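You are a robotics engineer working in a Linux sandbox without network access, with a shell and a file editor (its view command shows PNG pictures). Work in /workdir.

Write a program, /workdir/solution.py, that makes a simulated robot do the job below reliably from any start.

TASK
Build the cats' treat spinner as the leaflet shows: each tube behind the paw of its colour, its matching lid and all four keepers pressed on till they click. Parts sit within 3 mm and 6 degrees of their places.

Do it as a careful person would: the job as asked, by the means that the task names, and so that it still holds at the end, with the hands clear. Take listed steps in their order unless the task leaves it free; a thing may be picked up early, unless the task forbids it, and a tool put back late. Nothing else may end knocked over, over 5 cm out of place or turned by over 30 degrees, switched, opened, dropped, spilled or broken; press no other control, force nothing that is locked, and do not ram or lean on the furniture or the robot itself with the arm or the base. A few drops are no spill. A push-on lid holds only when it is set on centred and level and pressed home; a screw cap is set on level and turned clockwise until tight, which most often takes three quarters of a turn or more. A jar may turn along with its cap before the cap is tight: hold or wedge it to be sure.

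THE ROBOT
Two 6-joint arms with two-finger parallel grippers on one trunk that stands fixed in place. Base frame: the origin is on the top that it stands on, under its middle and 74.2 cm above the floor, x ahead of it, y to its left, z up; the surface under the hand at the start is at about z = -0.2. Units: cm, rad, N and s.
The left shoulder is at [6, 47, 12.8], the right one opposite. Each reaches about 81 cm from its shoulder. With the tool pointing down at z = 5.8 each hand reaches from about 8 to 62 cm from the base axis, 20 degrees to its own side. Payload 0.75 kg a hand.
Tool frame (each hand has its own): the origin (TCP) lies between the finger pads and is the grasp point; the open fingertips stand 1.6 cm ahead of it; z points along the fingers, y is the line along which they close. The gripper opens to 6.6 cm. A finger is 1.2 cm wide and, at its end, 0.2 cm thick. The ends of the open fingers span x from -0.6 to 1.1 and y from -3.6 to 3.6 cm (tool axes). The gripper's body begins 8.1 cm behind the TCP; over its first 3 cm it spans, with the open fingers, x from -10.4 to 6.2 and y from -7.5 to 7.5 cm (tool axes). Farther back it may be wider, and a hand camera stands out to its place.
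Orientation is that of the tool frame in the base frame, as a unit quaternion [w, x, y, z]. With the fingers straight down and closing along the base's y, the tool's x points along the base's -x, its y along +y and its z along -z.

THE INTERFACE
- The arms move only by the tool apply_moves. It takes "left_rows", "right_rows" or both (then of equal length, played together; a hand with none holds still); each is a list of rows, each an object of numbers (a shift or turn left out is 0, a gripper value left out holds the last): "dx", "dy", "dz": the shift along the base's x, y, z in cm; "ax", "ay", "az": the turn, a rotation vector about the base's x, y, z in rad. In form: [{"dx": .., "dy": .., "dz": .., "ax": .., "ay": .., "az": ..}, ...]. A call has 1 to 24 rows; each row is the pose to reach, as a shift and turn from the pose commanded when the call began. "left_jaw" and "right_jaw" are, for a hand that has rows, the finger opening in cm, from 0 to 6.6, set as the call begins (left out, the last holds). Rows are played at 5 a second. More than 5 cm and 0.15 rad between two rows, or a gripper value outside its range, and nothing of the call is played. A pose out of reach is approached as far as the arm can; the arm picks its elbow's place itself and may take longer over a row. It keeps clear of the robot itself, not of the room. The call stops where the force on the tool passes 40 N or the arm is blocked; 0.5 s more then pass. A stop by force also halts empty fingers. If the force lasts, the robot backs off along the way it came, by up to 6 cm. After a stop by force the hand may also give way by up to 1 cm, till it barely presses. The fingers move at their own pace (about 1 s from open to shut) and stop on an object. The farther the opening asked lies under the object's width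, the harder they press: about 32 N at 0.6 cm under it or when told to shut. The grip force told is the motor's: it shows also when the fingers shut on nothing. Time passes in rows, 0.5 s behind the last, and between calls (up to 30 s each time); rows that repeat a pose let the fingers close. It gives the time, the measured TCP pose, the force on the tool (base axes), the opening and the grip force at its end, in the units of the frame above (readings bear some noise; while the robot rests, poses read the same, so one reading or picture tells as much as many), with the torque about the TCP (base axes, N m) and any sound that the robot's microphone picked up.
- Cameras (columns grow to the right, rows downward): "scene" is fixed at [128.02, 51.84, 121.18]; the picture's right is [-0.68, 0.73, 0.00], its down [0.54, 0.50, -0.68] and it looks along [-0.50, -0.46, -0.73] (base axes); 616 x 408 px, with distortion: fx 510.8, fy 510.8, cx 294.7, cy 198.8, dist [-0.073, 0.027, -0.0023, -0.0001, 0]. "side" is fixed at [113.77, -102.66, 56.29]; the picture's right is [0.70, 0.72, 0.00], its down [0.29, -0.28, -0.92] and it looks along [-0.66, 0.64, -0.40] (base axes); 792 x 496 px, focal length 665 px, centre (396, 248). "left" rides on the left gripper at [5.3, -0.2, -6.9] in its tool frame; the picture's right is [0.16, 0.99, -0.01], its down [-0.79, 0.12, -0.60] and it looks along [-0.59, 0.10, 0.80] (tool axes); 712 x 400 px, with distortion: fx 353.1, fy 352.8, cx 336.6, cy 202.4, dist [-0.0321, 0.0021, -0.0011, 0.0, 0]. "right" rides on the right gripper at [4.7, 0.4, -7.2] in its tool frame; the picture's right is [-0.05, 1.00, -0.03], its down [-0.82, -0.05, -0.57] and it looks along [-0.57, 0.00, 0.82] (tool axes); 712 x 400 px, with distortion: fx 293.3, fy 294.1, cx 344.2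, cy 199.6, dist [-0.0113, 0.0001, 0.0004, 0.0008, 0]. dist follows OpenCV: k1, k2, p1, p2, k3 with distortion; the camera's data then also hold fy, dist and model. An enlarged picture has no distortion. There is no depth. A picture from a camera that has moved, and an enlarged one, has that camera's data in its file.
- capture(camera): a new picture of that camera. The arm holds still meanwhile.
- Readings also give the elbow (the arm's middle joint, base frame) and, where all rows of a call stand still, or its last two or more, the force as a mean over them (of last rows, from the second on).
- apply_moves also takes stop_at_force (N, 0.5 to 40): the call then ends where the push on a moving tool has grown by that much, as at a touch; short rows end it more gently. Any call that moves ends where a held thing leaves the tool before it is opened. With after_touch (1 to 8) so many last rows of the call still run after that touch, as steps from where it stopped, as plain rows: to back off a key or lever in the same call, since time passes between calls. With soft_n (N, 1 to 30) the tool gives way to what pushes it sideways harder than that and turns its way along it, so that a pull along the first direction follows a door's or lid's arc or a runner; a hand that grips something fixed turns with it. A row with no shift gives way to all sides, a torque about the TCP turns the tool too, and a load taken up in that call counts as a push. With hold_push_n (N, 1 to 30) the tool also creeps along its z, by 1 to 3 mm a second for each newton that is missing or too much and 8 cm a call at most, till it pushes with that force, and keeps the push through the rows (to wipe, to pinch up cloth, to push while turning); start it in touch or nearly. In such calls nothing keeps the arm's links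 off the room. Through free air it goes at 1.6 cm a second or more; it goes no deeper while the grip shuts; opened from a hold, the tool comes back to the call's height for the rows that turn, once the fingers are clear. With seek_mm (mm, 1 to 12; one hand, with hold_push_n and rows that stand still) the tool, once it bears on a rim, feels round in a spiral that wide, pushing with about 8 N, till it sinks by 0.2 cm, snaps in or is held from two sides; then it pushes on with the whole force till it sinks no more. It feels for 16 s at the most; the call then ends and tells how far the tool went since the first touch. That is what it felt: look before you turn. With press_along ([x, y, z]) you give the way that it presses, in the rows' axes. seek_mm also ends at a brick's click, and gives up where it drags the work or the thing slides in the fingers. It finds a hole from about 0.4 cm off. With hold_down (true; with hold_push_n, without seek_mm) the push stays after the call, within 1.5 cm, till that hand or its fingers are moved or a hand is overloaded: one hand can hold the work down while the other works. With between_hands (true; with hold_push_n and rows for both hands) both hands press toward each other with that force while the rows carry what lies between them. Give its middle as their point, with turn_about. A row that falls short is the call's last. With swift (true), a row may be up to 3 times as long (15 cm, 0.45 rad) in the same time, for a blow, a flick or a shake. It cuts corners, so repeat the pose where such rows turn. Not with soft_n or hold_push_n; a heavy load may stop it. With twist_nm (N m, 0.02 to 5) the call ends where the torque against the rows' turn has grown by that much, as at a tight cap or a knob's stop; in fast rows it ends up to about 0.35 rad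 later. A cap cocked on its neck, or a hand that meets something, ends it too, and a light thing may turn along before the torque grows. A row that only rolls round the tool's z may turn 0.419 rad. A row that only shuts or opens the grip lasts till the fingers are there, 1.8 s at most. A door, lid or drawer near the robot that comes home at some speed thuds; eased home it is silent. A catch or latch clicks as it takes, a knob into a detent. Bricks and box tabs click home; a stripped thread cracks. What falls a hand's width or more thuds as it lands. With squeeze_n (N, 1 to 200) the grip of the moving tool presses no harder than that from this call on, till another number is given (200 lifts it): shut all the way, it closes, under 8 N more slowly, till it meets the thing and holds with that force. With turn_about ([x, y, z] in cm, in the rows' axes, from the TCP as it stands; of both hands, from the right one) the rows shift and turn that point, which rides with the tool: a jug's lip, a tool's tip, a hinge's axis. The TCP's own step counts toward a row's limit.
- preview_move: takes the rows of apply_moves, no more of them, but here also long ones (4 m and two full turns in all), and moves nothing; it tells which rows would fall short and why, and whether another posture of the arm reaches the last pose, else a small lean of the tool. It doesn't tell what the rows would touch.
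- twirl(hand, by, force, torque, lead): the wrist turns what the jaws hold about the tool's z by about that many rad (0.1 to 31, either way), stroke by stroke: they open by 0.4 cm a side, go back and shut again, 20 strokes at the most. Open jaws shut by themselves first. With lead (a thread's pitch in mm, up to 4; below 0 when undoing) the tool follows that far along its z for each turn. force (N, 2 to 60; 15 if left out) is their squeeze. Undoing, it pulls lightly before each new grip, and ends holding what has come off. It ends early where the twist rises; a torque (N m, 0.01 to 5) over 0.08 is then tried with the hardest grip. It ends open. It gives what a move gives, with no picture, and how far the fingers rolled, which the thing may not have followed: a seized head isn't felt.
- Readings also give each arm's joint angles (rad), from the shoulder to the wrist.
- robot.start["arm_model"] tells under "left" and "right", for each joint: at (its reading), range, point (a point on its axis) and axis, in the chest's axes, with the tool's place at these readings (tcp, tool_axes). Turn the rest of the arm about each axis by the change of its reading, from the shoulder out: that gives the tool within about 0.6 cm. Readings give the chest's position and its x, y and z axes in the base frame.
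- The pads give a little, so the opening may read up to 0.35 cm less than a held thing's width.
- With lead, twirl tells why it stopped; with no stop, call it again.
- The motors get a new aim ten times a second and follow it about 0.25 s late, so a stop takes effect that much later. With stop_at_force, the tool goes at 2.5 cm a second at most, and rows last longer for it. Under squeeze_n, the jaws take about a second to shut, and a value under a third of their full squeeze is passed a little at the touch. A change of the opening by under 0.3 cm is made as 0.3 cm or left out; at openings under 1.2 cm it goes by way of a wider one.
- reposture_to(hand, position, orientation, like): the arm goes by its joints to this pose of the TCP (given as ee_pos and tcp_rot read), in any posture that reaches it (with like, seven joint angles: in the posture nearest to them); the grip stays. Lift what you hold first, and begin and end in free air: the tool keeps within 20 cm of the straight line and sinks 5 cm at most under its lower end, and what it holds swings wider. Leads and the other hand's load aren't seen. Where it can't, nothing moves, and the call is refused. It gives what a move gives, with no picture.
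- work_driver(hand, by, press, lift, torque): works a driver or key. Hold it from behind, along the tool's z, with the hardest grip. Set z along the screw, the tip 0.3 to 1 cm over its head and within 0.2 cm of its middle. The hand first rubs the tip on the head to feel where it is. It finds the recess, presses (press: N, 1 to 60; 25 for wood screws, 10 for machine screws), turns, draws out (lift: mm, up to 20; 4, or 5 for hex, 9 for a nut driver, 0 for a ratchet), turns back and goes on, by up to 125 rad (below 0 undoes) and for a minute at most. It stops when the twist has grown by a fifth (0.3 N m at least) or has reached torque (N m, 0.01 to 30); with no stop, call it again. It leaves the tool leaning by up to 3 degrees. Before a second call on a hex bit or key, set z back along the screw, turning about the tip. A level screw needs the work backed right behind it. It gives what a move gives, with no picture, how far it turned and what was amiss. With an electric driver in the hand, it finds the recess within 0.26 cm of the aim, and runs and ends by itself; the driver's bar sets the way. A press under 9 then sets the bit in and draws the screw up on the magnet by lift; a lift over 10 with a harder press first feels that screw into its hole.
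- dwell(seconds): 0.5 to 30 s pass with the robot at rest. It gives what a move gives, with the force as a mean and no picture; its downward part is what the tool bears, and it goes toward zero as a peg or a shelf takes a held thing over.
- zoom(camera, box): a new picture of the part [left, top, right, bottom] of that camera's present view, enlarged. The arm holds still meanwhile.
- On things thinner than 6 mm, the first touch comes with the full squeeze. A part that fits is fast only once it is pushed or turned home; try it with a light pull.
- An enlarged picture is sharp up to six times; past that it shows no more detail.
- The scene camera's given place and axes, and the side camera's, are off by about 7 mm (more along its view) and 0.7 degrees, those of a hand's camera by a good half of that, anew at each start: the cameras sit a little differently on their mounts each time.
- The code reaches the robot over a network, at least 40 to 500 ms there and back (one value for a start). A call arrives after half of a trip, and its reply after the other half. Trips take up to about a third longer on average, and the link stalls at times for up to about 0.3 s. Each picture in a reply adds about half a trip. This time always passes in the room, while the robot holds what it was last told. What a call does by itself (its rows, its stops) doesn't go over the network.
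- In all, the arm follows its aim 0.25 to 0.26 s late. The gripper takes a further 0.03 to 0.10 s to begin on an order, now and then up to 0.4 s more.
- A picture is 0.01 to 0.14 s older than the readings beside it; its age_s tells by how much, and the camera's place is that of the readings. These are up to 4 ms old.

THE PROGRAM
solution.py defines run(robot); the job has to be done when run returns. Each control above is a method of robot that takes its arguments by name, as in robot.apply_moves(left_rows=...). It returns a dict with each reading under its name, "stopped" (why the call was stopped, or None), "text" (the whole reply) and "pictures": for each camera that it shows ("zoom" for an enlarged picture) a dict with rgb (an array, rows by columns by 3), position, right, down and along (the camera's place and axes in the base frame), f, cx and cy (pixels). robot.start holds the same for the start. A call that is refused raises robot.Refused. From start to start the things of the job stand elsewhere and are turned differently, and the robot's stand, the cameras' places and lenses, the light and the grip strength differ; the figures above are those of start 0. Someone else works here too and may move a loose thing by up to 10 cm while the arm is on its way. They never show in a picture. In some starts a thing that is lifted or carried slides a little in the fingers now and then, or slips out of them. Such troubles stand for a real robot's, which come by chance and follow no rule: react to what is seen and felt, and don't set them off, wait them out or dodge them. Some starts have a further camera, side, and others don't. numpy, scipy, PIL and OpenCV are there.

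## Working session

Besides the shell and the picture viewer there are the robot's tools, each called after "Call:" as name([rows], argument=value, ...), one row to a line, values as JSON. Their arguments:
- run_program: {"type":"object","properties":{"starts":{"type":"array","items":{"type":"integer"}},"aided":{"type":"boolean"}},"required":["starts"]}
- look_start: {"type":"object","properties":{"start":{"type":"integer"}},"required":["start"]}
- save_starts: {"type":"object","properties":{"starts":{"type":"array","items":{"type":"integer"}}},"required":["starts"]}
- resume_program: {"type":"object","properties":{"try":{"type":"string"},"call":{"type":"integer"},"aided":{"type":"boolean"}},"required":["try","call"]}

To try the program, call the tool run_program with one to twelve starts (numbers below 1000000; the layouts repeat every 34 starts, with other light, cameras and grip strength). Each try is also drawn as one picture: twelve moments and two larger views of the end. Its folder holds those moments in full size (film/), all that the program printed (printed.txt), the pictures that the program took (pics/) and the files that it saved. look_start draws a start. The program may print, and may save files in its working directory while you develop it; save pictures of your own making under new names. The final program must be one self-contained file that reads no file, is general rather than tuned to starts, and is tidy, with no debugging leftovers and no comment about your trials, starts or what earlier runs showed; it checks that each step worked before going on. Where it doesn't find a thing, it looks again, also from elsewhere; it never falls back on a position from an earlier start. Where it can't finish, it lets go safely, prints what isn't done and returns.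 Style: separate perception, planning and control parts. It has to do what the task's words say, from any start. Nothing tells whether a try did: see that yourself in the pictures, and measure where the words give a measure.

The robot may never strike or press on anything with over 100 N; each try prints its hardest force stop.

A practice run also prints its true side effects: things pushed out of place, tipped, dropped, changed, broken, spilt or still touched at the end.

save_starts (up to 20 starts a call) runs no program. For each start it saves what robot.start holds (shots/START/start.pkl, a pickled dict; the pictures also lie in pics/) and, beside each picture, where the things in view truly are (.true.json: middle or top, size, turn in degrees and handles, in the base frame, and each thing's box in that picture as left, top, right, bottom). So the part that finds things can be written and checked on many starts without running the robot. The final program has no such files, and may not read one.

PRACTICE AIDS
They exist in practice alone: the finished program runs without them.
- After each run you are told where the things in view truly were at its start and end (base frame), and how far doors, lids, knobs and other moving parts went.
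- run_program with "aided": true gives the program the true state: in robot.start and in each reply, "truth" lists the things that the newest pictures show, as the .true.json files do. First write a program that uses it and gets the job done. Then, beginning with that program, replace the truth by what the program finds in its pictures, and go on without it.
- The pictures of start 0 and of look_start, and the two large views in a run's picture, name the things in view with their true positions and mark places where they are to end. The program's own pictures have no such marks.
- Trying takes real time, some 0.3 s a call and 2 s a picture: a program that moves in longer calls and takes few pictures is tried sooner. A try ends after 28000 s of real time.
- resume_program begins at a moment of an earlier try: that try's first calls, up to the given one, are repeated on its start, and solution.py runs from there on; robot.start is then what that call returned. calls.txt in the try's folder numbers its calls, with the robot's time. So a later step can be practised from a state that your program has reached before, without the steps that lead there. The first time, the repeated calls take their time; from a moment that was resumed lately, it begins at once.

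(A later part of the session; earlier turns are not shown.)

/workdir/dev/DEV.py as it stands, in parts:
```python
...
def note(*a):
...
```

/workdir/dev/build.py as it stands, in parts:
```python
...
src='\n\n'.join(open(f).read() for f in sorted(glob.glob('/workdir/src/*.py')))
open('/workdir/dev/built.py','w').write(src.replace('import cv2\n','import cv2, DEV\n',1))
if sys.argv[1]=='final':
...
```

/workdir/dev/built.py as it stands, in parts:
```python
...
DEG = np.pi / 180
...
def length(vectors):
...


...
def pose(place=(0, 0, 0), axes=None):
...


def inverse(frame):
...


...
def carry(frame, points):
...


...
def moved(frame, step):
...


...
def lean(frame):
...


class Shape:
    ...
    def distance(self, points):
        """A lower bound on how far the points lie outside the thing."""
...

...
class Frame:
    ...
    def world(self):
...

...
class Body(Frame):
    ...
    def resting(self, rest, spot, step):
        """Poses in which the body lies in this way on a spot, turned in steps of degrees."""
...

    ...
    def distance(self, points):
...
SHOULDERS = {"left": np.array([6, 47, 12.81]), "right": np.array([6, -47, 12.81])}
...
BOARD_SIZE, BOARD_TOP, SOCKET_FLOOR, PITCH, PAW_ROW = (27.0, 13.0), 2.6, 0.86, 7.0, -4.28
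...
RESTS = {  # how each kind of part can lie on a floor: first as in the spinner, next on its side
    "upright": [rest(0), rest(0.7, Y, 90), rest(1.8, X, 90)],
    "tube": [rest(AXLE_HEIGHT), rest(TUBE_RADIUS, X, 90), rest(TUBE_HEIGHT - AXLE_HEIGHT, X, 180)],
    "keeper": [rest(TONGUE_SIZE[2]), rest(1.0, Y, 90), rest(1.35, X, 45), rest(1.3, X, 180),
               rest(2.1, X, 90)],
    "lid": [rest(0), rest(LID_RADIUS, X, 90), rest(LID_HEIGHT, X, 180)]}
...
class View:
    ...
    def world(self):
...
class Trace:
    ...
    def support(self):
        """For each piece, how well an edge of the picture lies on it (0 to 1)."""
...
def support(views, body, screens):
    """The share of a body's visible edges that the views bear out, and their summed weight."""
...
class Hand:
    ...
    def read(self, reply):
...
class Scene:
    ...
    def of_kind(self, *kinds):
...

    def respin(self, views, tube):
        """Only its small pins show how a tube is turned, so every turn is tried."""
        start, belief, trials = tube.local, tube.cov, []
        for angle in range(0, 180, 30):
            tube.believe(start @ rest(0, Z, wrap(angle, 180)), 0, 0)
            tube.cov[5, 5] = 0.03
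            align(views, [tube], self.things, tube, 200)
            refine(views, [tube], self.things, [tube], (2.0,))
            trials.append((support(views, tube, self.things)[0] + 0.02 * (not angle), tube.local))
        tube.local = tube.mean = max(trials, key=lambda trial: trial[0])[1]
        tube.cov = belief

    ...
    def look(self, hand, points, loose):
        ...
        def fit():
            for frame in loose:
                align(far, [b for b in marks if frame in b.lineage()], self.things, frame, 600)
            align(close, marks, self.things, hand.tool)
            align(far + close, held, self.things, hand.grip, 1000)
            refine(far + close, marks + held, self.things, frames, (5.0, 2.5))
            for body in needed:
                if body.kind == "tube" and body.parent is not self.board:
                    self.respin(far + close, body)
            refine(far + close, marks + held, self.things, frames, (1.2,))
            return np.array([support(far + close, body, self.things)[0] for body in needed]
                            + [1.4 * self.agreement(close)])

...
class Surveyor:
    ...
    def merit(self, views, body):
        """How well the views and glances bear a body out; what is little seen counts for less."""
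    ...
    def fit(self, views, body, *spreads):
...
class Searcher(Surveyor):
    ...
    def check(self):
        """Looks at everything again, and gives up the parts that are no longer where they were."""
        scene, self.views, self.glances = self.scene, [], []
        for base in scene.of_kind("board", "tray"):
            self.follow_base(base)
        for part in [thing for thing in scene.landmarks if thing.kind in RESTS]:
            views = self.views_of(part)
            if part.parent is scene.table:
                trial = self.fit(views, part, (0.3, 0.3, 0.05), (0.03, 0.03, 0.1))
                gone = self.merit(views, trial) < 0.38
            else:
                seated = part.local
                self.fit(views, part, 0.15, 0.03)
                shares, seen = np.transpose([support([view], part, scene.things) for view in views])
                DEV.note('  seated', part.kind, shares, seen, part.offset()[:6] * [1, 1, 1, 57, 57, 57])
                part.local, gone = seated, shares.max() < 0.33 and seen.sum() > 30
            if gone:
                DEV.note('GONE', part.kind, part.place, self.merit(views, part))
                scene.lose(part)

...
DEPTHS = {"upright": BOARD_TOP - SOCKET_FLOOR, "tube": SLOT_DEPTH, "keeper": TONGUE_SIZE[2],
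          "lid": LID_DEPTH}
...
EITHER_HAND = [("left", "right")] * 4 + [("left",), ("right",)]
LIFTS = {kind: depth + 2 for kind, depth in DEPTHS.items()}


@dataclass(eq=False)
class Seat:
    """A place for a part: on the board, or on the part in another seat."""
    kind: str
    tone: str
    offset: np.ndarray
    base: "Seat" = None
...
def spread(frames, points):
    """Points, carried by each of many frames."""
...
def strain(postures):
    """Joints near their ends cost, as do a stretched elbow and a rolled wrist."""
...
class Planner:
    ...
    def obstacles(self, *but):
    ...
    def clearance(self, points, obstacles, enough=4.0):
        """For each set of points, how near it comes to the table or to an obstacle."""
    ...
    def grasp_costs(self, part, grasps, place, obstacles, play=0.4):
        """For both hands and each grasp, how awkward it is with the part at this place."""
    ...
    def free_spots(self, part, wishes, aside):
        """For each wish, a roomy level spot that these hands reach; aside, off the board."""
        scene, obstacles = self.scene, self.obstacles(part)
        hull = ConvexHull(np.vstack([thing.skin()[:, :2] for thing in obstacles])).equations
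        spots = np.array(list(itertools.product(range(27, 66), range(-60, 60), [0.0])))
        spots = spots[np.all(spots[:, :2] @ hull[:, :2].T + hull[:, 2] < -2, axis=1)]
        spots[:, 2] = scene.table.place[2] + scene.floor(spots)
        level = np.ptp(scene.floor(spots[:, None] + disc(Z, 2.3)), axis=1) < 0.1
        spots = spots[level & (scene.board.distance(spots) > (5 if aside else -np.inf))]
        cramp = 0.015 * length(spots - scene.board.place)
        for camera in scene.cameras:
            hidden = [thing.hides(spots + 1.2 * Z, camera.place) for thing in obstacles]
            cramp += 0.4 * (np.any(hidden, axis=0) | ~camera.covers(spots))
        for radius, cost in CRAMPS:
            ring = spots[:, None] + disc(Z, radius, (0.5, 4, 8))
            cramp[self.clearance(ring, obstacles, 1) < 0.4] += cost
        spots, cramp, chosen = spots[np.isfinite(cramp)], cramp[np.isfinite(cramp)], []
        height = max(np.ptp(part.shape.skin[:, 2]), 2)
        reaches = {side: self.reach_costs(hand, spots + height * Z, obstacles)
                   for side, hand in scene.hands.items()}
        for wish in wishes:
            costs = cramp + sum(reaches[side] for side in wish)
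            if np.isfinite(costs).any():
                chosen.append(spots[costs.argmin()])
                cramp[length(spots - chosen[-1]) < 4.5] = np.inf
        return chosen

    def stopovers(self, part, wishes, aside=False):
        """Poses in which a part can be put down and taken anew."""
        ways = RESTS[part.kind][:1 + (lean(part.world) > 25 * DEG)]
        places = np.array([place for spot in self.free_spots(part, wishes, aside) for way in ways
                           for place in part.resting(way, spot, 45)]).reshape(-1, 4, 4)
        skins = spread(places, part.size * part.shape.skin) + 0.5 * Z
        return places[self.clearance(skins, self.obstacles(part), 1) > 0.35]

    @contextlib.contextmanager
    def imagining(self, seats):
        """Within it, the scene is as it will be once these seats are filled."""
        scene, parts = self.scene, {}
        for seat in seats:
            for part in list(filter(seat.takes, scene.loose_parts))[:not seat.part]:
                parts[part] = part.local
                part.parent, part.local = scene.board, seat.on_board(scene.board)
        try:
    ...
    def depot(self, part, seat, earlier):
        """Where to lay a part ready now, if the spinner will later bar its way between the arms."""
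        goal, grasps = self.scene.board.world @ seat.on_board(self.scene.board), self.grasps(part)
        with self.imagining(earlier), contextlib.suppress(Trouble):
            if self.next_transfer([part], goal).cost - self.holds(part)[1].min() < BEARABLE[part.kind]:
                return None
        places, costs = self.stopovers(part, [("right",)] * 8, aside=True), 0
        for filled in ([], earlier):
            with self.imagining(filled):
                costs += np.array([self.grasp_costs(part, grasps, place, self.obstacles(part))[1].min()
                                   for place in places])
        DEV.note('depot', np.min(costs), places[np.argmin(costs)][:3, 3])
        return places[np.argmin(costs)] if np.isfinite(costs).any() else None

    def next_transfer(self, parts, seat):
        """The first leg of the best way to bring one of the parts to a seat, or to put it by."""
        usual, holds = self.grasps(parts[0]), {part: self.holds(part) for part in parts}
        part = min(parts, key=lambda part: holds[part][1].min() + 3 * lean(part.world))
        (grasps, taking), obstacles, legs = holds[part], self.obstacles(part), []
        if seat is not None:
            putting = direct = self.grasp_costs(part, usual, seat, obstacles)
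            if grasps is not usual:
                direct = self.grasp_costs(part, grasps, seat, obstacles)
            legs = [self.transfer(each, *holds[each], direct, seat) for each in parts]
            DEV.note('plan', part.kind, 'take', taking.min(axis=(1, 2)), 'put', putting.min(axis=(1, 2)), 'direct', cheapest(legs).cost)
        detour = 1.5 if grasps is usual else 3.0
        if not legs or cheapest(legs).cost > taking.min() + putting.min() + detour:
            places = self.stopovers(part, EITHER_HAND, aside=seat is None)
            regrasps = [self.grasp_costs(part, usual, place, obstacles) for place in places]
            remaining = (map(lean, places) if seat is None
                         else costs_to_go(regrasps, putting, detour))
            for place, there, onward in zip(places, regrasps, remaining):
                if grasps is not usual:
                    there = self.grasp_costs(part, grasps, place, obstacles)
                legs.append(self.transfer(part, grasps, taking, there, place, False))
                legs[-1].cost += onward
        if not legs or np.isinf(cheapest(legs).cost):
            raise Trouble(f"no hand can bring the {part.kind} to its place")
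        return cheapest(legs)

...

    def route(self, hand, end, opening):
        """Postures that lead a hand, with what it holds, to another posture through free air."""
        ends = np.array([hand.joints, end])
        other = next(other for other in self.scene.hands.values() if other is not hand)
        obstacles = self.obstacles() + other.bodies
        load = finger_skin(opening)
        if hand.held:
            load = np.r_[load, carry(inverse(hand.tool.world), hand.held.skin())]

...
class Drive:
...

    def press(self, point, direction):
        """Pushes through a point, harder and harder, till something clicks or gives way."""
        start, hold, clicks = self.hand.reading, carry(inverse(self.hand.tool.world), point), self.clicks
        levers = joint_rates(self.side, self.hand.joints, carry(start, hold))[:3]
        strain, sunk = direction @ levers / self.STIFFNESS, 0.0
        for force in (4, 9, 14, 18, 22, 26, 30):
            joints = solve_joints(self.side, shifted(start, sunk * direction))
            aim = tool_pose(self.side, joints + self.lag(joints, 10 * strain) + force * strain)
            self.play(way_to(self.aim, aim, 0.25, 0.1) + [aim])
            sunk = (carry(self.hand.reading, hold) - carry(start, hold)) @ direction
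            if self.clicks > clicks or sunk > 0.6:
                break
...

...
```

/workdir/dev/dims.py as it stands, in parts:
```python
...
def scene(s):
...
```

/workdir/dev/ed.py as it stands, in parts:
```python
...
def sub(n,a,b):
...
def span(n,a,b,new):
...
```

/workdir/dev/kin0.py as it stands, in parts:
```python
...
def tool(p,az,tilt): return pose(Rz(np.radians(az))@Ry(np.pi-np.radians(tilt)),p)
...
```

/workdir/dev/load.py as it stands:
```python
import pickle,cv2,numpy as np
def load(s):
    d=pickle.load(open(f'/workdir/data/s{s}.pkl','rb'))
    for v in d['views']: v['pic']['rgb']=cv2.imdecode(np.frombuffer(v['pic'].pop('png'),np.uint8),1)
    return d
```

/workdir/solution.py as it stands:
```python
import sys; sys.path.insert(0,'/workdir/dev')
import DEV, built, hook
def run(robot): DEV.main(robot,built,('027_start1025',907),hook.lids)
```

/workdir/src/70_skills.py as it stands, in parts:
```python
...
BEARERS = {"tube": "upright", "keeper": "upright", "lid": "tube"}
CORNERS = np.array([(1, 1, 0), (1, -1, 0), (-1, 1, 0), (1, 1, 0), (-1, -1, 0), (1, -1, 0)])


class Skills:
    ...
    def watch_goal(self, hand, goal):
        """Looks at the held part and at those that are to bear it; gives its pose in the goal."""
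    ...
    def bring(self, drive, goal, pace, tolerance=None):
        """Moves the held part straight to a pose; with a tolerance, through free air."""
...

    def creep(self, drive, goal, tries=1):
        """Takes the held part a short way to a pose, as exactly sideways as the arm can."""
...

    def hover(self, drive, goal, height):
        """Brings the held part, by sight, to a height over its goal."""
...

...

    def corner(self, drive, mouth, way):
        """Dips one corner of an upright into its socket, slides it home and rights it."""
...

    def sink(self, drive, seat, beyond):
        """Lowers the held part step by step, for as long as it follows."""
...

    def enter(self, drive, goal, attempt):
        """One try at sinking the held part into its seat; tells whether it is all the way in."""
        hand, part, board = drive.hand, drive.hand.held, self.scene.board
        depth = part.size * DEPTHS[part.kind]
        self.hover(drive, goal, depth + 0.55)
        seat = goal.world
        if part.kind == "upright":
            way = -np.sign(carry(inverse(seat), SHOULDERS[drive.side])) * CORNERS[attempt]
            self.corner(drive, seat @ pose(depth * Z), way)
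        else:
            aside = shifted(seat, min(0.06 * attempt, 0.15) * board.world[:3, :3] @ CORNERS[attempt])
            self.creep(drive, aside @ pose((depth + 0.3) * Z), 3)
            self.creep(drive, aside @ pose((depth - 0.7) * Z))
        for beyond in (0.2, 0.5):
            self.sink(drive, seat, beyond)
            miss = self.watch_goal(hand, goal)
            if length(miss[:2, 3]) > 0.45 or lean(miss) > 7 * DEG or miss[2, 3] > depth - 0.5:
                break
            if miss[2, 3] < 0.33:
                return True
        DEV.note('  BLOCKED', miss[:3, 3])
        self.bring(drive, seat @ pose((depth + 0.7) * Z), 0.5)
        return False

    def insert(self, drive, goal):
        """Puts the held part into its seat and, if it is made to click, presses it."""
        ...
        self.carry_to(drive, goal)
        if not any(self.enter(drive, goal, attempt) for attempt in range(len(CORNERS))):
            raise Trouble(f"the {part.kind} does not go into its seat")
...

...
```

```bash
cd /workdir/dev; cat ed.py; cat > /tmp/e1.py <<'E'
import sys; sys.path.insert(0,'/workdir/dev')
from ed import sub,span
sub(50,'''LIFTS = {kind: depth + 2 for kind, depth in DEPTHS.items()}
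''','''LIFTS = {kind: depth + 2 for kind, depth in DEPTHS.items()}
ENTRIES = {  # the degrees by which a part tips along the board's axes; its steps: ahead, up, tipped
    "upright": ((5, 2, 0), [(-0.38, 0.4, 1), (-0.38, -0.38, 1), (0.35, -0.5, 1), (0.05, -1, 0)]),
    "tube": ((5, 0, 0), [(-0.25, 0.6, 1), (-0.25, -0.15, 1), (0.25, -0.25, 1), (0.1, -0.8, 0)]),
    "keeper": ((0, 0, 0), [(0, 0.35, 0), (0, -0.7, 0)]),
    "lid": ((0, 8, 0), [(0.45, 0.7, 1), (0.45, 0.1, 1), (-0.3, 0, 1), (-0.2, -0.4, 0),
                        (0, -0.55, 0)])}
CORNERS = np.array([(1, 1, 0), (-1, -1, 0), (1, -1, 0), (-1, 1, 0)])
''')
sub(50,'''    def route(self, hand, end, opening):''','''    def entry(self, hand, mouth, attempt):
        """Poses that dip one edge of the held part into a seat, slide it home and right it."""
        axes, (tilts, steps) = self.scene.board.world[:3, :3], ENTRIES[hand.held.kind]
        outward, ways = np.sign((mouth[:3, 3] - SHOULDERS[hand.side]) @ axes), []
        for tilt in np.roll(CORNERS, -attempt, axis=0) * outward * tilts:
            forward, swing = axes @ np.sign(tilt), axes @ np.cross(Z, tilt * DEG)
            ways.append([moved(mouth, np.r_[ahead * forward + up * Z, tipped * swing])
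                         for ahead, up, tipped in steps])
        postures = hand.errors.postures(np.array(ways) @ inverse(hand.held.world) @ hand.tool.world)
        return ways[np.argmin(strain(postures).max(axis=1) + 0.6 * np.arange(len(ways)))]

    def route(self, hand, end, opening):''')
sub(50,'''                chosen.append(spots[costs.argmin()])
                cramp[length(spots - chosen[-1]) < 4.5] = np.inf
''','''                chosen.append((spots[costs.argmin()], cramp[costs.argmin()]))
                cramp[length(spots - spots[costs.argmin()]) < 4.5] = np.inf
''')
sub(50,'''"""For each wish, a roomy level spot that these hands reach; aside, off the board."""''','''"""For each wish, a level spot that these hands reach, and how cramped it is."""''')
span(50,'    def stopovers(self','    @contextlib.contextmanager','''    def stopovers(self, part, wishes, aside=False):
        """Poses in which a part can be put down (aside: off the board), and what each costs."""
        ways, places, cramps = RESTS[part.kind][:1 + (lean(part.world) > 25 * DEG)], [], []
        for (spot, cramp), way in itertools.product(self.free_spots(part, wishes, aside), ways):
            poses = np.array(part.resting(way, spot, 45))
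            skins = spread(poses, part.size * part.shape.skin) + 0.5 * Z
            for place in poses[self.clearance(skins, self.obstacles(part), 1) > 0.35]:
                places.append(place)
                cramps.append(cramp)
        return places, 0.3 * (np.array(cramps) - min(cramps, default=0))

''')
sub(50,'''self.stopovers(part, [("right",)] * 8, aside=True), 0''','''self.stopovers(part, [("right",)] * 8, aside=True)''')
sub(50,'''            places = self.stopovers(part, EITHER_HAND, aside=seat is None)
            regrasps = [self.grasp_costs(part, usual, place, obstacles) for place in places]
''','''            places, cramps = self.stopovers(part, EITHER_HAND, aside=seat is None)
            regrasps = [self.grasp_costs(part, usual, place, obstacles) for place in places]
''')
sub(50,'''for place, there, onward in zip(places, regrasps, remaining):''','''for place, cramp, there, onward in zip(places, cramps, regrasps, remaining):''')
sub(50,'''legs[-1].cost += onward''','''legs[-1].cost += cramp + onward''')
sub(70,'''CORNERS = np.array([(1, 1, 0), (1, -1, 0), (-1, 1, 0), (1, 1, 0), (-1, -1, 0), (1, -1, 0)])
''','')
span(70,'    def creep(self','    def hover(self','')
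span(70,'    def corner(self','    def sink(self','')
span(60,'    def creep(self','    def press(self','')
span(70,'    def enter(self','    def insert(self','''    def enter(self, drive, goal, attempt):
        """One try at sinking the held part into its seat; tells whether it is all the way in."""
        hand, depth = drive.hand, drive.hand.held.size * DEPTHS[drive.hand.held.kind]
        self.hover(drive, goal, depth + 0.55)
        seat = goal.world
        first, *steps = self.planner.entry(hand, seat @ pose(depth * Z), attempt)
        self.bring(drive, first, 0.7, 0.12)
        for step in steps:
            self.bring(drive, step, 0.2)
            DEV.note('  step', (hand.held.place - step[:3, 3]) @ self.scene.board.world[:3, :3])
        for beyond, sway in ((0.2, 0.15), (0.35, 0.2), (0.5, 0.35)):
            self.sink(drive, seat, beyond)
            miss = self.watch_goal(hand, goal)
            if length(miss[:2, 3]) > 0.45 or lean(miss) > 7 * DEG or miss[2, 3] > depth - 0.42:
                break
            if miss[2, 3] < 0.33 and length(goal.place - seat[:3, 3]) < sway:
                return True
        DEV.note('  BLOCKED', miss[:3, 3])
        self.bring(drive, seat @ pose((depth + 0.7) * Z), 0.5)
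        return False

''')
sub(70,'for attempt in range(len(CORNERS))','for attempt in range(6)')
sub(40,'''                if body.kind == "tube" and body.parent is not self.board:
''','''                if body.kind == "tube" and self.shows_pins(body):
''')
sub(40,'''    def respin(self, views, tube):''','''    def shows_pins(self, tube):
        pins = carry(tube.world, tube.size * PITCH / 2 * np.array([X, -X]))
        return all(upright.distance(pins).min() > 0.7 for upright in self.of_kind("upright"))

    def respin(self, views, tube):''')
sub(40,'''                trial = self.fit(views, part, (0.3, 0.3, 0.05), (0.03, 0.03, 0.1))
                gone = self.merit(views, trial) < 0.38
''','''                self.fit(views, part, (0.3, 0.3, 0.05), (0.03, 0.03, 0.1))
                share, seen = support(views, part, scene.things)
                gone = (share * seen + 6) / (seen + 6) < 0.5
''')
E
python3 /tmp/e1.py; grep -n "def resting" -A12 ../src/*.py; grep -n "def postures" -A14 ../src/35*.py; python3 build.py final; wc ../solution.py; python3 -c "import ast;ast.parse(open('/workdir/solution.py').read())"
```

```text
import glob
def F(n): return glob.glob(f'/workdir/src/{n}_*.py')[0]
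def sub(n,a,b):
    s=open(F(n)).read(); assert s.count(a)==1,(n,a,s.count(a)); open(F(n),'w').write(s.replace(a,b))
def span(n,a,b,new):
    s=open(F(n)).read(); assert s.count(a)==1,(n,a,s.count(a)); i=s.index(a); j=s.index(b,i+1) if b else len(s); open(F(n),'w').write(s[:i]+new+s[j:])
../src/10_geometry.py:258:    def resting(self, rest, spot, step):
../src/10_geometry.py-259-        """Poses in which the body lies in this way on a spot, turned in steps of degrees."""
../src/10_geometry.py-260-        local = pose(self.size * rest[:3, 3], rest[:3, :3])
../src/10_geometry.py-261-        local[:2, 3] -= carry(local, self.size * (self.shape.low + self.shape.high) / 2)[:2]
../src/10_geometry.py-262-        span = 360 / SYMMETRY[self.kind] if abs(rest[2, 2]) > 0.99 else 360
../src/10_geometry.py-263-        return [pose(spot, turn(Z * angle * DEG)) @ local for angle in np.arange(0, span, step)]
../src/10_geometry.py-264-
../src/10_geometry.py-265-    def skin(self):
../src/10_geometry.py-266-        return carry(self.world, self.size * self.shape.skin)
../src/10_geometry.py-267-
../src/10_geometry.py-268-    def own(self, points):
../src/10_geometry.py-269-        return carry(inverse(self.world), points) / self.size
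../src/10_geometry.py-270-
91:    def postures(self, tools):
92-        """The joint readings for many true tool poses, by the steady part of the errors."""
93-        tools = inverse(self.stand) @ tools @ inverse(self.mount)
94-        tools[..., :3, 3] -= self.scale * (tools[..., :3, 3] - WORK_CENTRE)
95-        return solve_joints(self.side, tools) - self.offsets
96-
97-
98-class Hand:
99-    """What is known of one arm: its readings, its true pose and what it holds."""
100-
101-    def __init__(self, robot, side):
102-        self.side, self.errors, self.tool, self.held = side, PoseErrors(side), Frame(), None
103-        self.grip = Frame(pose(PAD), self.tool)
104-        self.fingers = [Body("finger", finger_shape(sign), parent=self.tool, margin=0.1)
105-                        for sign in (1, -1)]
  2621  14618 128017 ../solution.py
```

Call:
run_program(starts=[3001,3004])

```text
start 3001: the program ran to its end; ended at 1365 s after 924 calls; force stops 0; side effects: none; picture: runs/029_start3001/film.png
truly, at the start (base frame, cm): spinner board middle [51.7, -13.7, 0.6], turned -149.0 degrees; slotted upright middle [48.7, -51.8, 6.2], turned -77.0 degrees; slotted upright middle [47.3, -45.5, 6.2], turned -76.0 degrees; slotted upright middle [45.9, -39.3, 6.2], turned -77.0 degrees; slotted upright middle [44.5, -33.1, 6.2], turned -77.0 degrees; treat tube middle [47.6, 20.6, 4.7], turned 54.0 degrees; treat tube middle [46.4, 31.4, 4.7], turned -163.0 degrees; treat tube middle [43.8, 13.5, 4.7], turned 112.0 degrees; black keeper middle [58.6, -52.0, 1.2], turned 78.0 degrees; black keeper middle [58.5, -43.1, 1.3], turned 103.0 degrees; black keeper middle [57.1, -36.8, 1.3], turned 90.0 degrees; black keeper middle [55.7, -30.6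, 1.3], turned 103.0 degrees; tube lid middle [61.5, 31.9, 0.4], turned -26.0 degrees; tube lid middle [59.1, 22.2, 0.4], turned -10.0 degrees; tube lid middle [58.3, 9.3, 0.4], turned -108.0 degrees; treat spinner leaflet middle [20.9, -7.0, 11.6], turned 78.0 degrees
truly, at the end (base frame, cm): spinner board middle [40.7, -10.2, 0.6], turned -99.0 degrees; slotted upright middle [39.1, -20.5, 6.5], turned 80.0 degrees; slotted upright middle [40.2, -13.5, 6.6], turned 81.0 degrees; slotted upright middle [41.3, -6.7, 6.5], turned 81.0 degrees; slotted upright middle [42.4, 0.1, 6.5], turned 81.0 degrees; treat tube middle [41.8, -3.3, 9.0], turned 80.0 degrees; treat tube middle [40.8, -10.1, 9.0], turned 82.0 degrees; treat tube middle [39.7, -16.9, 9.0], turned 81.0 degrees; black keeper middle [39.1, -20.5, 12.9], turned 80.0 degrees; black keeper middle [41.3, -6.7, 12.9], turned -100.0 degrees; black keeper middle [42.4, 0.1, 12.9], turned 81.0 degrees; black keeper middle [40.2, -13.5, 12.9], turned 80.0 degrees; tube lid middle [41.8, -3.3, 13.7], turned -35.0 degrees; tube lid middle [40.8, -10.1, 13.7], turned -123.0 degrees; tube lid middle [39.7, -16.9, 13.7], turned -175.0 degrees; green shorts middle [28.6, -72.8, 2.9], its own corners (two of the hem, then the upper outer ends) [[24.6, -77.6, -0.2], [35.6, -75.7, -0.2], [37.3, -78.0, 2.2], [24.3, -81.9, 0.1]], the middle of its top edge [37.2, -73.7, 4.2], 19% lying open
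Trouble: no hand can bring the lid to its place.
Trouble: no hand can bring the lid to its place.
Trouble: no hand can bring the lid to its place.
Trouble: no hand can bring the lid to its place.
Trouble: no hand can bring the lid to its place.
Trouble: no hand can bring the lid to its place.

start 3004: the program ran to its end; ended at 897 s after 775 calls; force stops 0; side effects: none; picture: runs/029_start3004/film.png
truly, at the start (base frame, cm): spinner board middle [52.4, -0.6, 0.5], turned 91.0 degrees; slotted upright middle [49.2, -43.5, 6.1], turned -82.0 degrees; slotted upright middle [49.9, -32.7, 6.1], turned -78.0 degrees; slotted upright middle [47.7, -28.9, 6.1], turned 101.0 degrees; slotted upright middle [46.8, -22.7, 6.1], turned -82.0 degrees; treat tube middle [46.5, 29.8, 4.6], turned -50.0 degrees; treat tube middle [43.3, 41.1, 4.6], turned 170.0 degrees; treat tube middle [44.0, 19.8, 4.6], turned 94.0 degrees; black keeper middle [60.6, -39.9, 1.2], turned 98.0 degrees; black keeper middle [59.8, -33.6, 1.2], turned 98.0 degrees; black keeper middle [60.0, -25.8, 1.2], turned -43.0 degrees; black keeper middle [58.0, -21.1, 1.2], turned 98.0 degrees; tube lid middle [59.8, 19.2, 0.3], turned -138.0 degrees; tube lid middle [59.5, 38.1, 0.3], turned -155.0 degrees; tube lid middle [59.9, 28.8, 0.3], turned -44.0 degrees; green shorts middle [33.0, -62.1, 2.8], its own corners (two of the hem, then the upper outer ends) [[29.3, -67.1, -0.3], [40.1, -64.6, -0.3], [42.0, -66.8, 2.2], [29.2, -71.4, 0.0]], the middle of its top edge [41.6, -62.5, 4.1], 19% lying open
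truly, at the end (base frame, cm): spinner board middle [40.4, -3.4, 0.5], turned 93.0 degrees; slotted upright middle [39.9, 7.0, 6.4], turned -87.0 degrees; slotted upright middle [40.3, 0.1, 6.4], turned -87.0 degrees; slotted upright middle [40.6, -6.8, 6.4], turned 93.0 degrees; slotted upright middle [40.9, -13.7, 6.4], turned -87.0 degrees; treat tube middle [40.8, -10.3, 8.9], turned -87.0 degrees; treat tube middle [40.5, -3.4, 8.9], turned 92.0 degrees; treat tube middle [40.0, 3.6, 8.9], turned 93.0 degrees; black keeper middle [40.6, -6.8, 12.7], turned -88.0 degrees; black keeper middle [40.3, 0.1, 12.7], turned 93.0 degrees; black keeper middle [62.6, -25.4, 1.1], turned 13.0 degrees; black keeper middle [39.9, 7.0, 12.7], turned 93.0 degrees; tube lid middle [59.8, 19.2, 0.3], turned -138.0 degrees; tube lid middle [59.5, 38.1, 0.3], turned -155.0 degrees; tube lid middle [59.9, 28.8, 0.3], turned -44.0 degrees; green shorts middle [33.0, -62.1, 2.8], its own corners (two of the hem, then the upper outer ends) [[29.3, -67.1, -0.3], [40.1, -64.6, -0.3], [42.0, -66.8, 2.2], [29.2, -71.4, 0.0]], the middle of its top edge [41.6, -62.5, 4.1], 19% lying open
Trouble: the keeper is not seen where it should be.
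Trouble: no hand can bring the keeper to its place.
Trouble: no hand can bring the keeper to its place.
Trouble: no hand can bring the keeper to its place.
Trouble: no hand can bring the keeper to its place.
Trouble: no hand can bring the keeper to its place.
Trouble: no hand can bring the keeper to its place.
Trouble: no hand can bring the keeper to its place.
Trouble: no hand can bring the keeper to its place.
Trouble: no hand can bring the keeper to its place.
Trouble: no hand can bring the keeper to its place.
Trouble: no hand can bring the keeper to its place.
Trouble: no hand can bring the keeper to its place.
Trouble: no hand can bring the keeper to its place.
Trouble: no hand can bring the keeper to its place.
Trouble: no hand can bring the keeper to its place.
Trouble: no hand can bring the keeper to its place.
Trouble: no hand can bring the keeper to its place.
Trouble: no hand can bring the keeper to its place.
Trouble: no hand can bring the keeper to its place.
Trouble: no hand can bring the keeper to its place.
Trouble: no hand can bring the keeper to its place.
Trouble: no hand can bring the keeper to its place.
Not done: one keeper is not in place.
Not done: the yellow lid is not in place.
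Not done: the orange lid is not in place.
Not done: the teal lid is not in place.
```

View /workdir/runs/029_start3004/film.png

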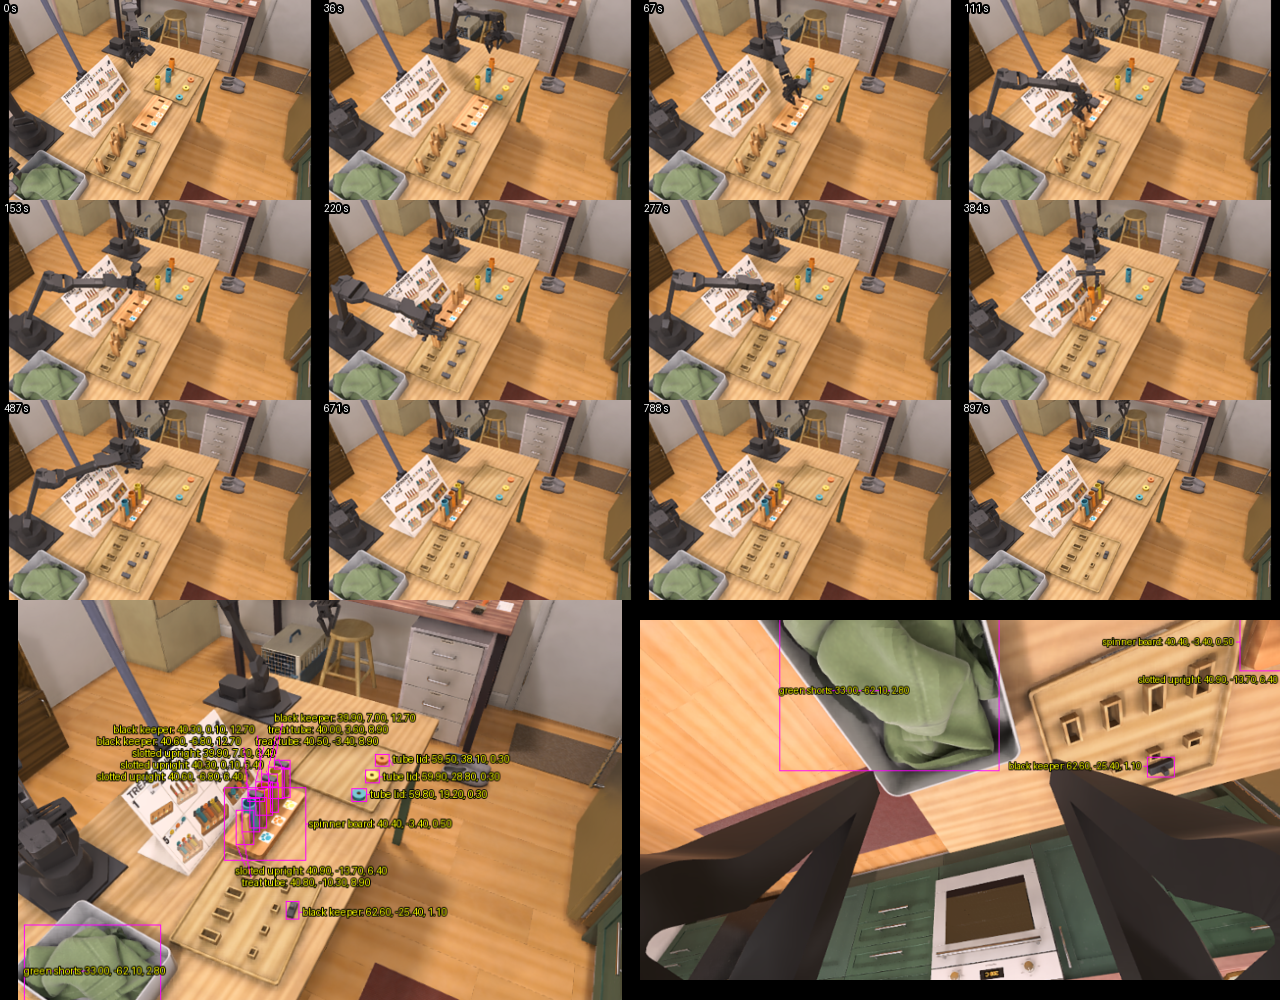

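```bash
cd /workdir/dev; cp ../solution.py /workdir/safe_029.py; python3 build.py dev; cat sum; cat x; cat lib.py | head -60; ls ../runs/029_start3004
```

```text
#!/usr/bin/env python3
"""sum RUN : one short account for each start of a run"""
import sys,glob,re
run=sys.argv[1] if sys.argv[1:] else sorted(glob.glob('/workdir/runs/*'))[-1].split('/')[-1][:3]
for d in sorted(glob.glob(f'/workdir/runs/{run}*')):
    out=[]; look=ck=0
    for l in open(d+'/log.txt'):
        l=re.sub(r'(?<![0-9])0\.','.',re.sub(r' +',' ',l.strip())).replace('[ ','[').replace(' ]',']'); w=l.split()
        if not w: continue
        if w[0] in('look','drawn'): look=w[1]
        elif w[0]=='==': ck=w[2]
        elif w[0]=='GRIP': out.append(f"{w[1][0]}{w[3][0].upper()}{float(w[5]):.0f}"+('' if w[-1]=='True' else '>'))
        elif w[0]=='press': out[-1]+=f"p{w[1]}"+('' if w[2]=='True' else 'NO')
        elif w[0]=='BLOCKED': out[-1]+=f'!B{look}'
        elif w[0]=='WIDE': out[-1]+=f'!W{int(look)+1}'
        elif w[0]=='size': out.append(f's={w[1]}'+l.split('lacking')[1].replace(' []',''))
        elif w[0]=='Not': out.append('-'+w[4][0])
        elif w[0]=='camera' and float(max(re.findall(r'\.\d+',l.split(']')[0])))<.8: out.append(l)
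        elif w[0] in('Trouble:','WEED','GONE','FOUND','UNSEATED','held','follow','END','refused','LEAN','SWUNG') or 'Error' in w[0] or 'built.' in w[0]: out.append(f'\n   [c{ck} l{look}] {l[:150]}\n  ' if w[0]!='END' else l)
        elif w[0]=='>' and 'snap' not in l and int(w[1])>3 and not l.endswith(' N'): out.append(f"<{w[1]}:{l.split(' w ')[1][:70]}>")
    t=re.sub(r'\n +\n','\n',' '.join(out)); t=re.sub(r'np.float64\((.?\...)\d*\)',r'\1',t); print(d.split('/')[-1],t if len(t)<1500 else t[:1200]+' ..... '+t[-300:])
#!/bin/bash
# run a snippet from stdin with off imported
cd /workdir/dev; (echo "from off import *"; cat) > _x$$.py; python3 _x$$.py "$@"; rm _x$$.py
import glob,sys,pickle,time
sys.path.insert(0,'/workdir/dev')
from mont import montage
from load import load
import numpy as np, cv2
cv2.setNumThreads(1)
np.set_printoptions(precision=2,suppress=True,linewidth=200)
def source(upto='99',skip=()):
    import DEV
    g={'__name__':'lib','DEV':DEV}; DEV.G=g
    for f in sorted(glob.glob('/workdir/src/*.py')):
        n=f.split('/')[-1][:2]
        if n<=upto and n not in skip: exec(compile(open(f).read(),f,'exec'),g)
    del g['__name__']
    return g
def overlay(G,view,bodies,screens,k=1):
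    im=cv2.resize(np.clip(view.rgb,0,255).astype(np.uint8),None,fx=k,fy=k,interpolation=cv2.INTER_CUBIC)
    for t in G['trace_all']([view],bodies,screens):
        s=t.scan(6).support()
        for p,a,l,q in zip(t.pixels,t.along,t.span,s):
            p=(p+.5)*k-.5;d=a*min(l,14)*k*.3
            cv2.line(im,tuple(((p-d)*16).astype(int)),tuple(((p+d)*16).astype(int)),(0,255,0) if q>.35 else (255,0,255),1,cv2.LINE_AA,4)
    return im
calls.txt
film
film.png
pics
printed.txt
solution.py
```

Call:
run_program(starts=[3004,3001], aided=true)

```text
start 3004: the program ran to its end; ended at 848 s after 742 calls; force stops 0; side effects: none; picture: runs/030_start3004/film.png
truly, at the start (base frame, cm): spinner board middle [52.4, -0.6, 0.5], turned 91.0 degrees; slotted upright middle [49.2, -43.5, 6.1], turned -82.0 degrees; slotted upright middle [49.9, -32.7, 6.1], turned -78.0 degrees; slotted upright middle [47.7, -28.9, 6.1], turned 101.0 degrees; slotted upright middle [46.8, -22.7, 6.1], turned -82.0 degrees; treat tube middle [46.5, 29.8, 4.6], turned -50.0 degrees; treat tube middle [43.3, 41.1, 4.6], turned 170.0 degrees; treat tube middle [44.0, 19.8, 4.6], turned 94.0 degrees; black keeper middle [60.6, -39.9, 1.2], turned 98.0 degrees; black keeper middle [59.8, -33.6, 1.2], turned 98.0 degrees; black keeper middle [60.0, -25.8, 1.2], turned -43.0 degrees; black keeper middle [58.0, -21.1, 1.2], turned 98.0 degrees; tube lid middle [59.8, 19.2, 0.3], turned -138.0 degrees; tube lid middle [59.5, 38.1, 0.3], turned -155.0 degrees; tube lid middle [59.9, 28.8, 0.3], turned -44.0 degrees; green shorts middle [33.0, -62.1, 2.8], its own corners (two of the hem, then the upper outer ends) [[29.3, -67.1, -0.3], [40.1, -64.6, -0.3], [42.0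, -66.8, 2.2], [29.2, -71.4, 0.0]], the middle of its top edge [41.6, -62.5, 4.1], 19% lying open
truly, at the end (base frame, cm): spinner board middle [39.4, -1.8, 0.5], turned 96.0 degrees; slotted upright middle [38.3, 8.5, 6.4], turned -84.0 degrees; slotted upright middle [38.9, 1.7, 6.4], turned -84.0 degrees; slotted upright middle [39.7, -5.1, 6.4], turned 96.0 degrees; slotted upright middle [40.5, -12.1, 6.4], turned -84.0 degrees; treat tube middle [40.0, -8.6, 8.9], turned -84.0 degrees; treat tube middle [39.4, -1.7, 8.9], turned 96.0 degrees; treat tube middle [38.6, 5.1, 8.9], turned 95.0 degrees; black keeper middle [39.7, -5.1, 12.7], turned -84.0 degrees; black keeper middle [38.9, 1.7, 12.7], turned 95.0 degrees; black keeper middle [40.5, -12.1, 12.7], turned -84.0 degrees; black keeper middle [38.3, 8.4, 12.7], turned 96.0 degrees; tube lid middle [40.1, -8.6, 13.5], turned 137.0 degrees; tube lid middle [39.4, -1.7, 13.5], turned 153.0 degrees; tube lid middle [38.6, 5.1, 13.5], turned -99.0 degrees; green shorts middle [33.0, -62.1, 2.8], its own corners (two of the hem, then the upper outer ends) [[29.3, -67.1, -0.3], [40.1, -64.6, -0.3], [42.0, -66.8, 2.2], [29.2, -71.4, 0.0]], the middle of its top edge [41.6, -62.5, 4.1], 19% lying open

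start 3001: the program ran to its end; ended at 1368 s after 923 calls; force stops 0; side effects: none; picture: runs/030_start3001/film.png
truly, at the start (base frame, cm): spinner board middle [51.7, -13.7, 0.6], turned -149.0 degrees; slotted upright middle [48.7, -51.8, 6.2], turned -77.0 degrees; slotted upright middle [47.3, -45.5, 6.2], turned -76.0 degrees; slotted upright middle [45.9, -39.3, 6.2], turned -77.0 degrees; slotted upright middle [44.5, -33.1, 6.2], turned -77.0 degrees; treat tube middle [47.6, 20.6, 4.7], turned 54.0 degrees; treat tube middle [46.4, 31.4, 4.7], turned -163.0 degrees; treat tube middle [43.8, 13.5, 4.7], turned 112.0 degrees; black keeper middle [58.6, -52.0, 1.2], turned 78.0 degrees; black keeper middle [58.5, -43.1, 1.3], turned 103.0 degrees; black keeper middle [57.1, -36.8, 1.3], turned 90.0 degrees; black keeper middle [55.7, -30.6, 1.3], turned 103.0 degrees; tube lid middle [61.5, 31.9, 0.4], turned -26.0 degrees; tube lid middle [59.1, 22.2, 0.4], turned -10.0 degrees; tube lid middle [58.3, 9.3, 0.4], turned -108.0 degrees; treat spinner leaflet middle [20.9, -7.0, 11.6], turned 78.0 degrees
truly, at the end (base frame, cm): spinner board middle [40.6, -10.1, 0.6], turned -99.0 degrees; slotted upright middle [39.1, -20.5, 6.5], turned 81.0 degrees; slotted upright middle [40.1, -13.6, 6.5], turned 81.0 degrees; slotted upright middle [41.2, -6.7, 6.5], turned 81.0 degrees; slotted upright middle [42.2, 0.1, 6.6], turned 81.0 degrees; treat tube middle [41.7, -3.3, 9.0], turned 82.0 degrees; treat tube middle [40.7, -10.2, 9.0], turned 81.0 degrees; treat tube middle [39.7, -17.0, 9.0], turned 81.0 degrees; black keeper middle [39.1, -20.5, 12.9], turned 81.0 degrees; black keeper middle [41.2, -6.7, 12.9], turned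 -99.0 degrees; black keeper middle [42.2, 0.1, 12.9], turned 81.0 degrees; black keeper middle [40.1, -13.6, 12.9], turned 81.0 degrees; tube lid middle [41.7, -3.3, 13.7], turned -35.0 degrees; tube lid middle [40.7, -10.2, 13.7], turned -32.0 degrees; tube lid middle [39.7, -17.0, 13.7], turned -145.0 degrees; green shorts middle [28.6, -72.8, 2.9], its own corners (two of the hem, then the upper outer ends) [[24.6, -77.6, -0.2], [35.6, -75.7, -0.2], [37.3, -78.0, 2.2], [24.3, -81.9, 0.1]], the middle of its top edge [37.2, -73.7, 4.2], 19% lying open
```

```bash
cd /workdir/dev; ./sum; cat off.py
```

```text
030_start3001 s=.99 bR0 tL24> tR24 lL24> lR24!W26 uR33 uR12 uR0 uR0 tL33 tL42 tR0 kR33p18 kR12p14 kR0p14 kR0p14 lL33!B111!B114!W117!W118p9 lL42!W125p14 lR12!B135!W136!W139p30NO END calls 923 real 1617 cpu 218
030_start3004 s=.99 bL24 bL12 bL0 uR50 uR33 uR12 uR0 tL12 tL24!W48!W51 tL42 kR42p14 kR33p18 kR12p14 kR12p18 lL12!W97p9 lL24p9 lL42!W110!W111!W112!W113p9 END calls 742 real 1058 cpu 140
import sys,glob,time,pickle; sys.path.insert(0,'/workdir/dev')
import DEV, built
from built import *
from lib import overlay,montage
DEV.G=vars(built)
def ck(run,call): return DEV.U(open(sorted(glob.glob(f'/workdir/runs/*{run}*/ckpt/{call}.pkl'))[-1],'rb')).load()
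DEV.patch(built)
def rec(run,k): return DEV.U(open(sorted(glob.glob(f'/workdir/runs/*{run}*/rec/{k}.pkl'))[-1],'rb')).load()
def relook(run,k,prep=None):
    S,h,far,close,loose,DEV.truth=rec(run,k); S.far_views=lambda p:far; h.camera.view=lambda *a,**k:close[0]; h.learn=lambda:0; DEV.looked=lambda *a:0
    prep and prep(S)
    try: S.look(h,None,loose)
    except Trouble as e: print(e)
    return S,h,far+close,loose
```

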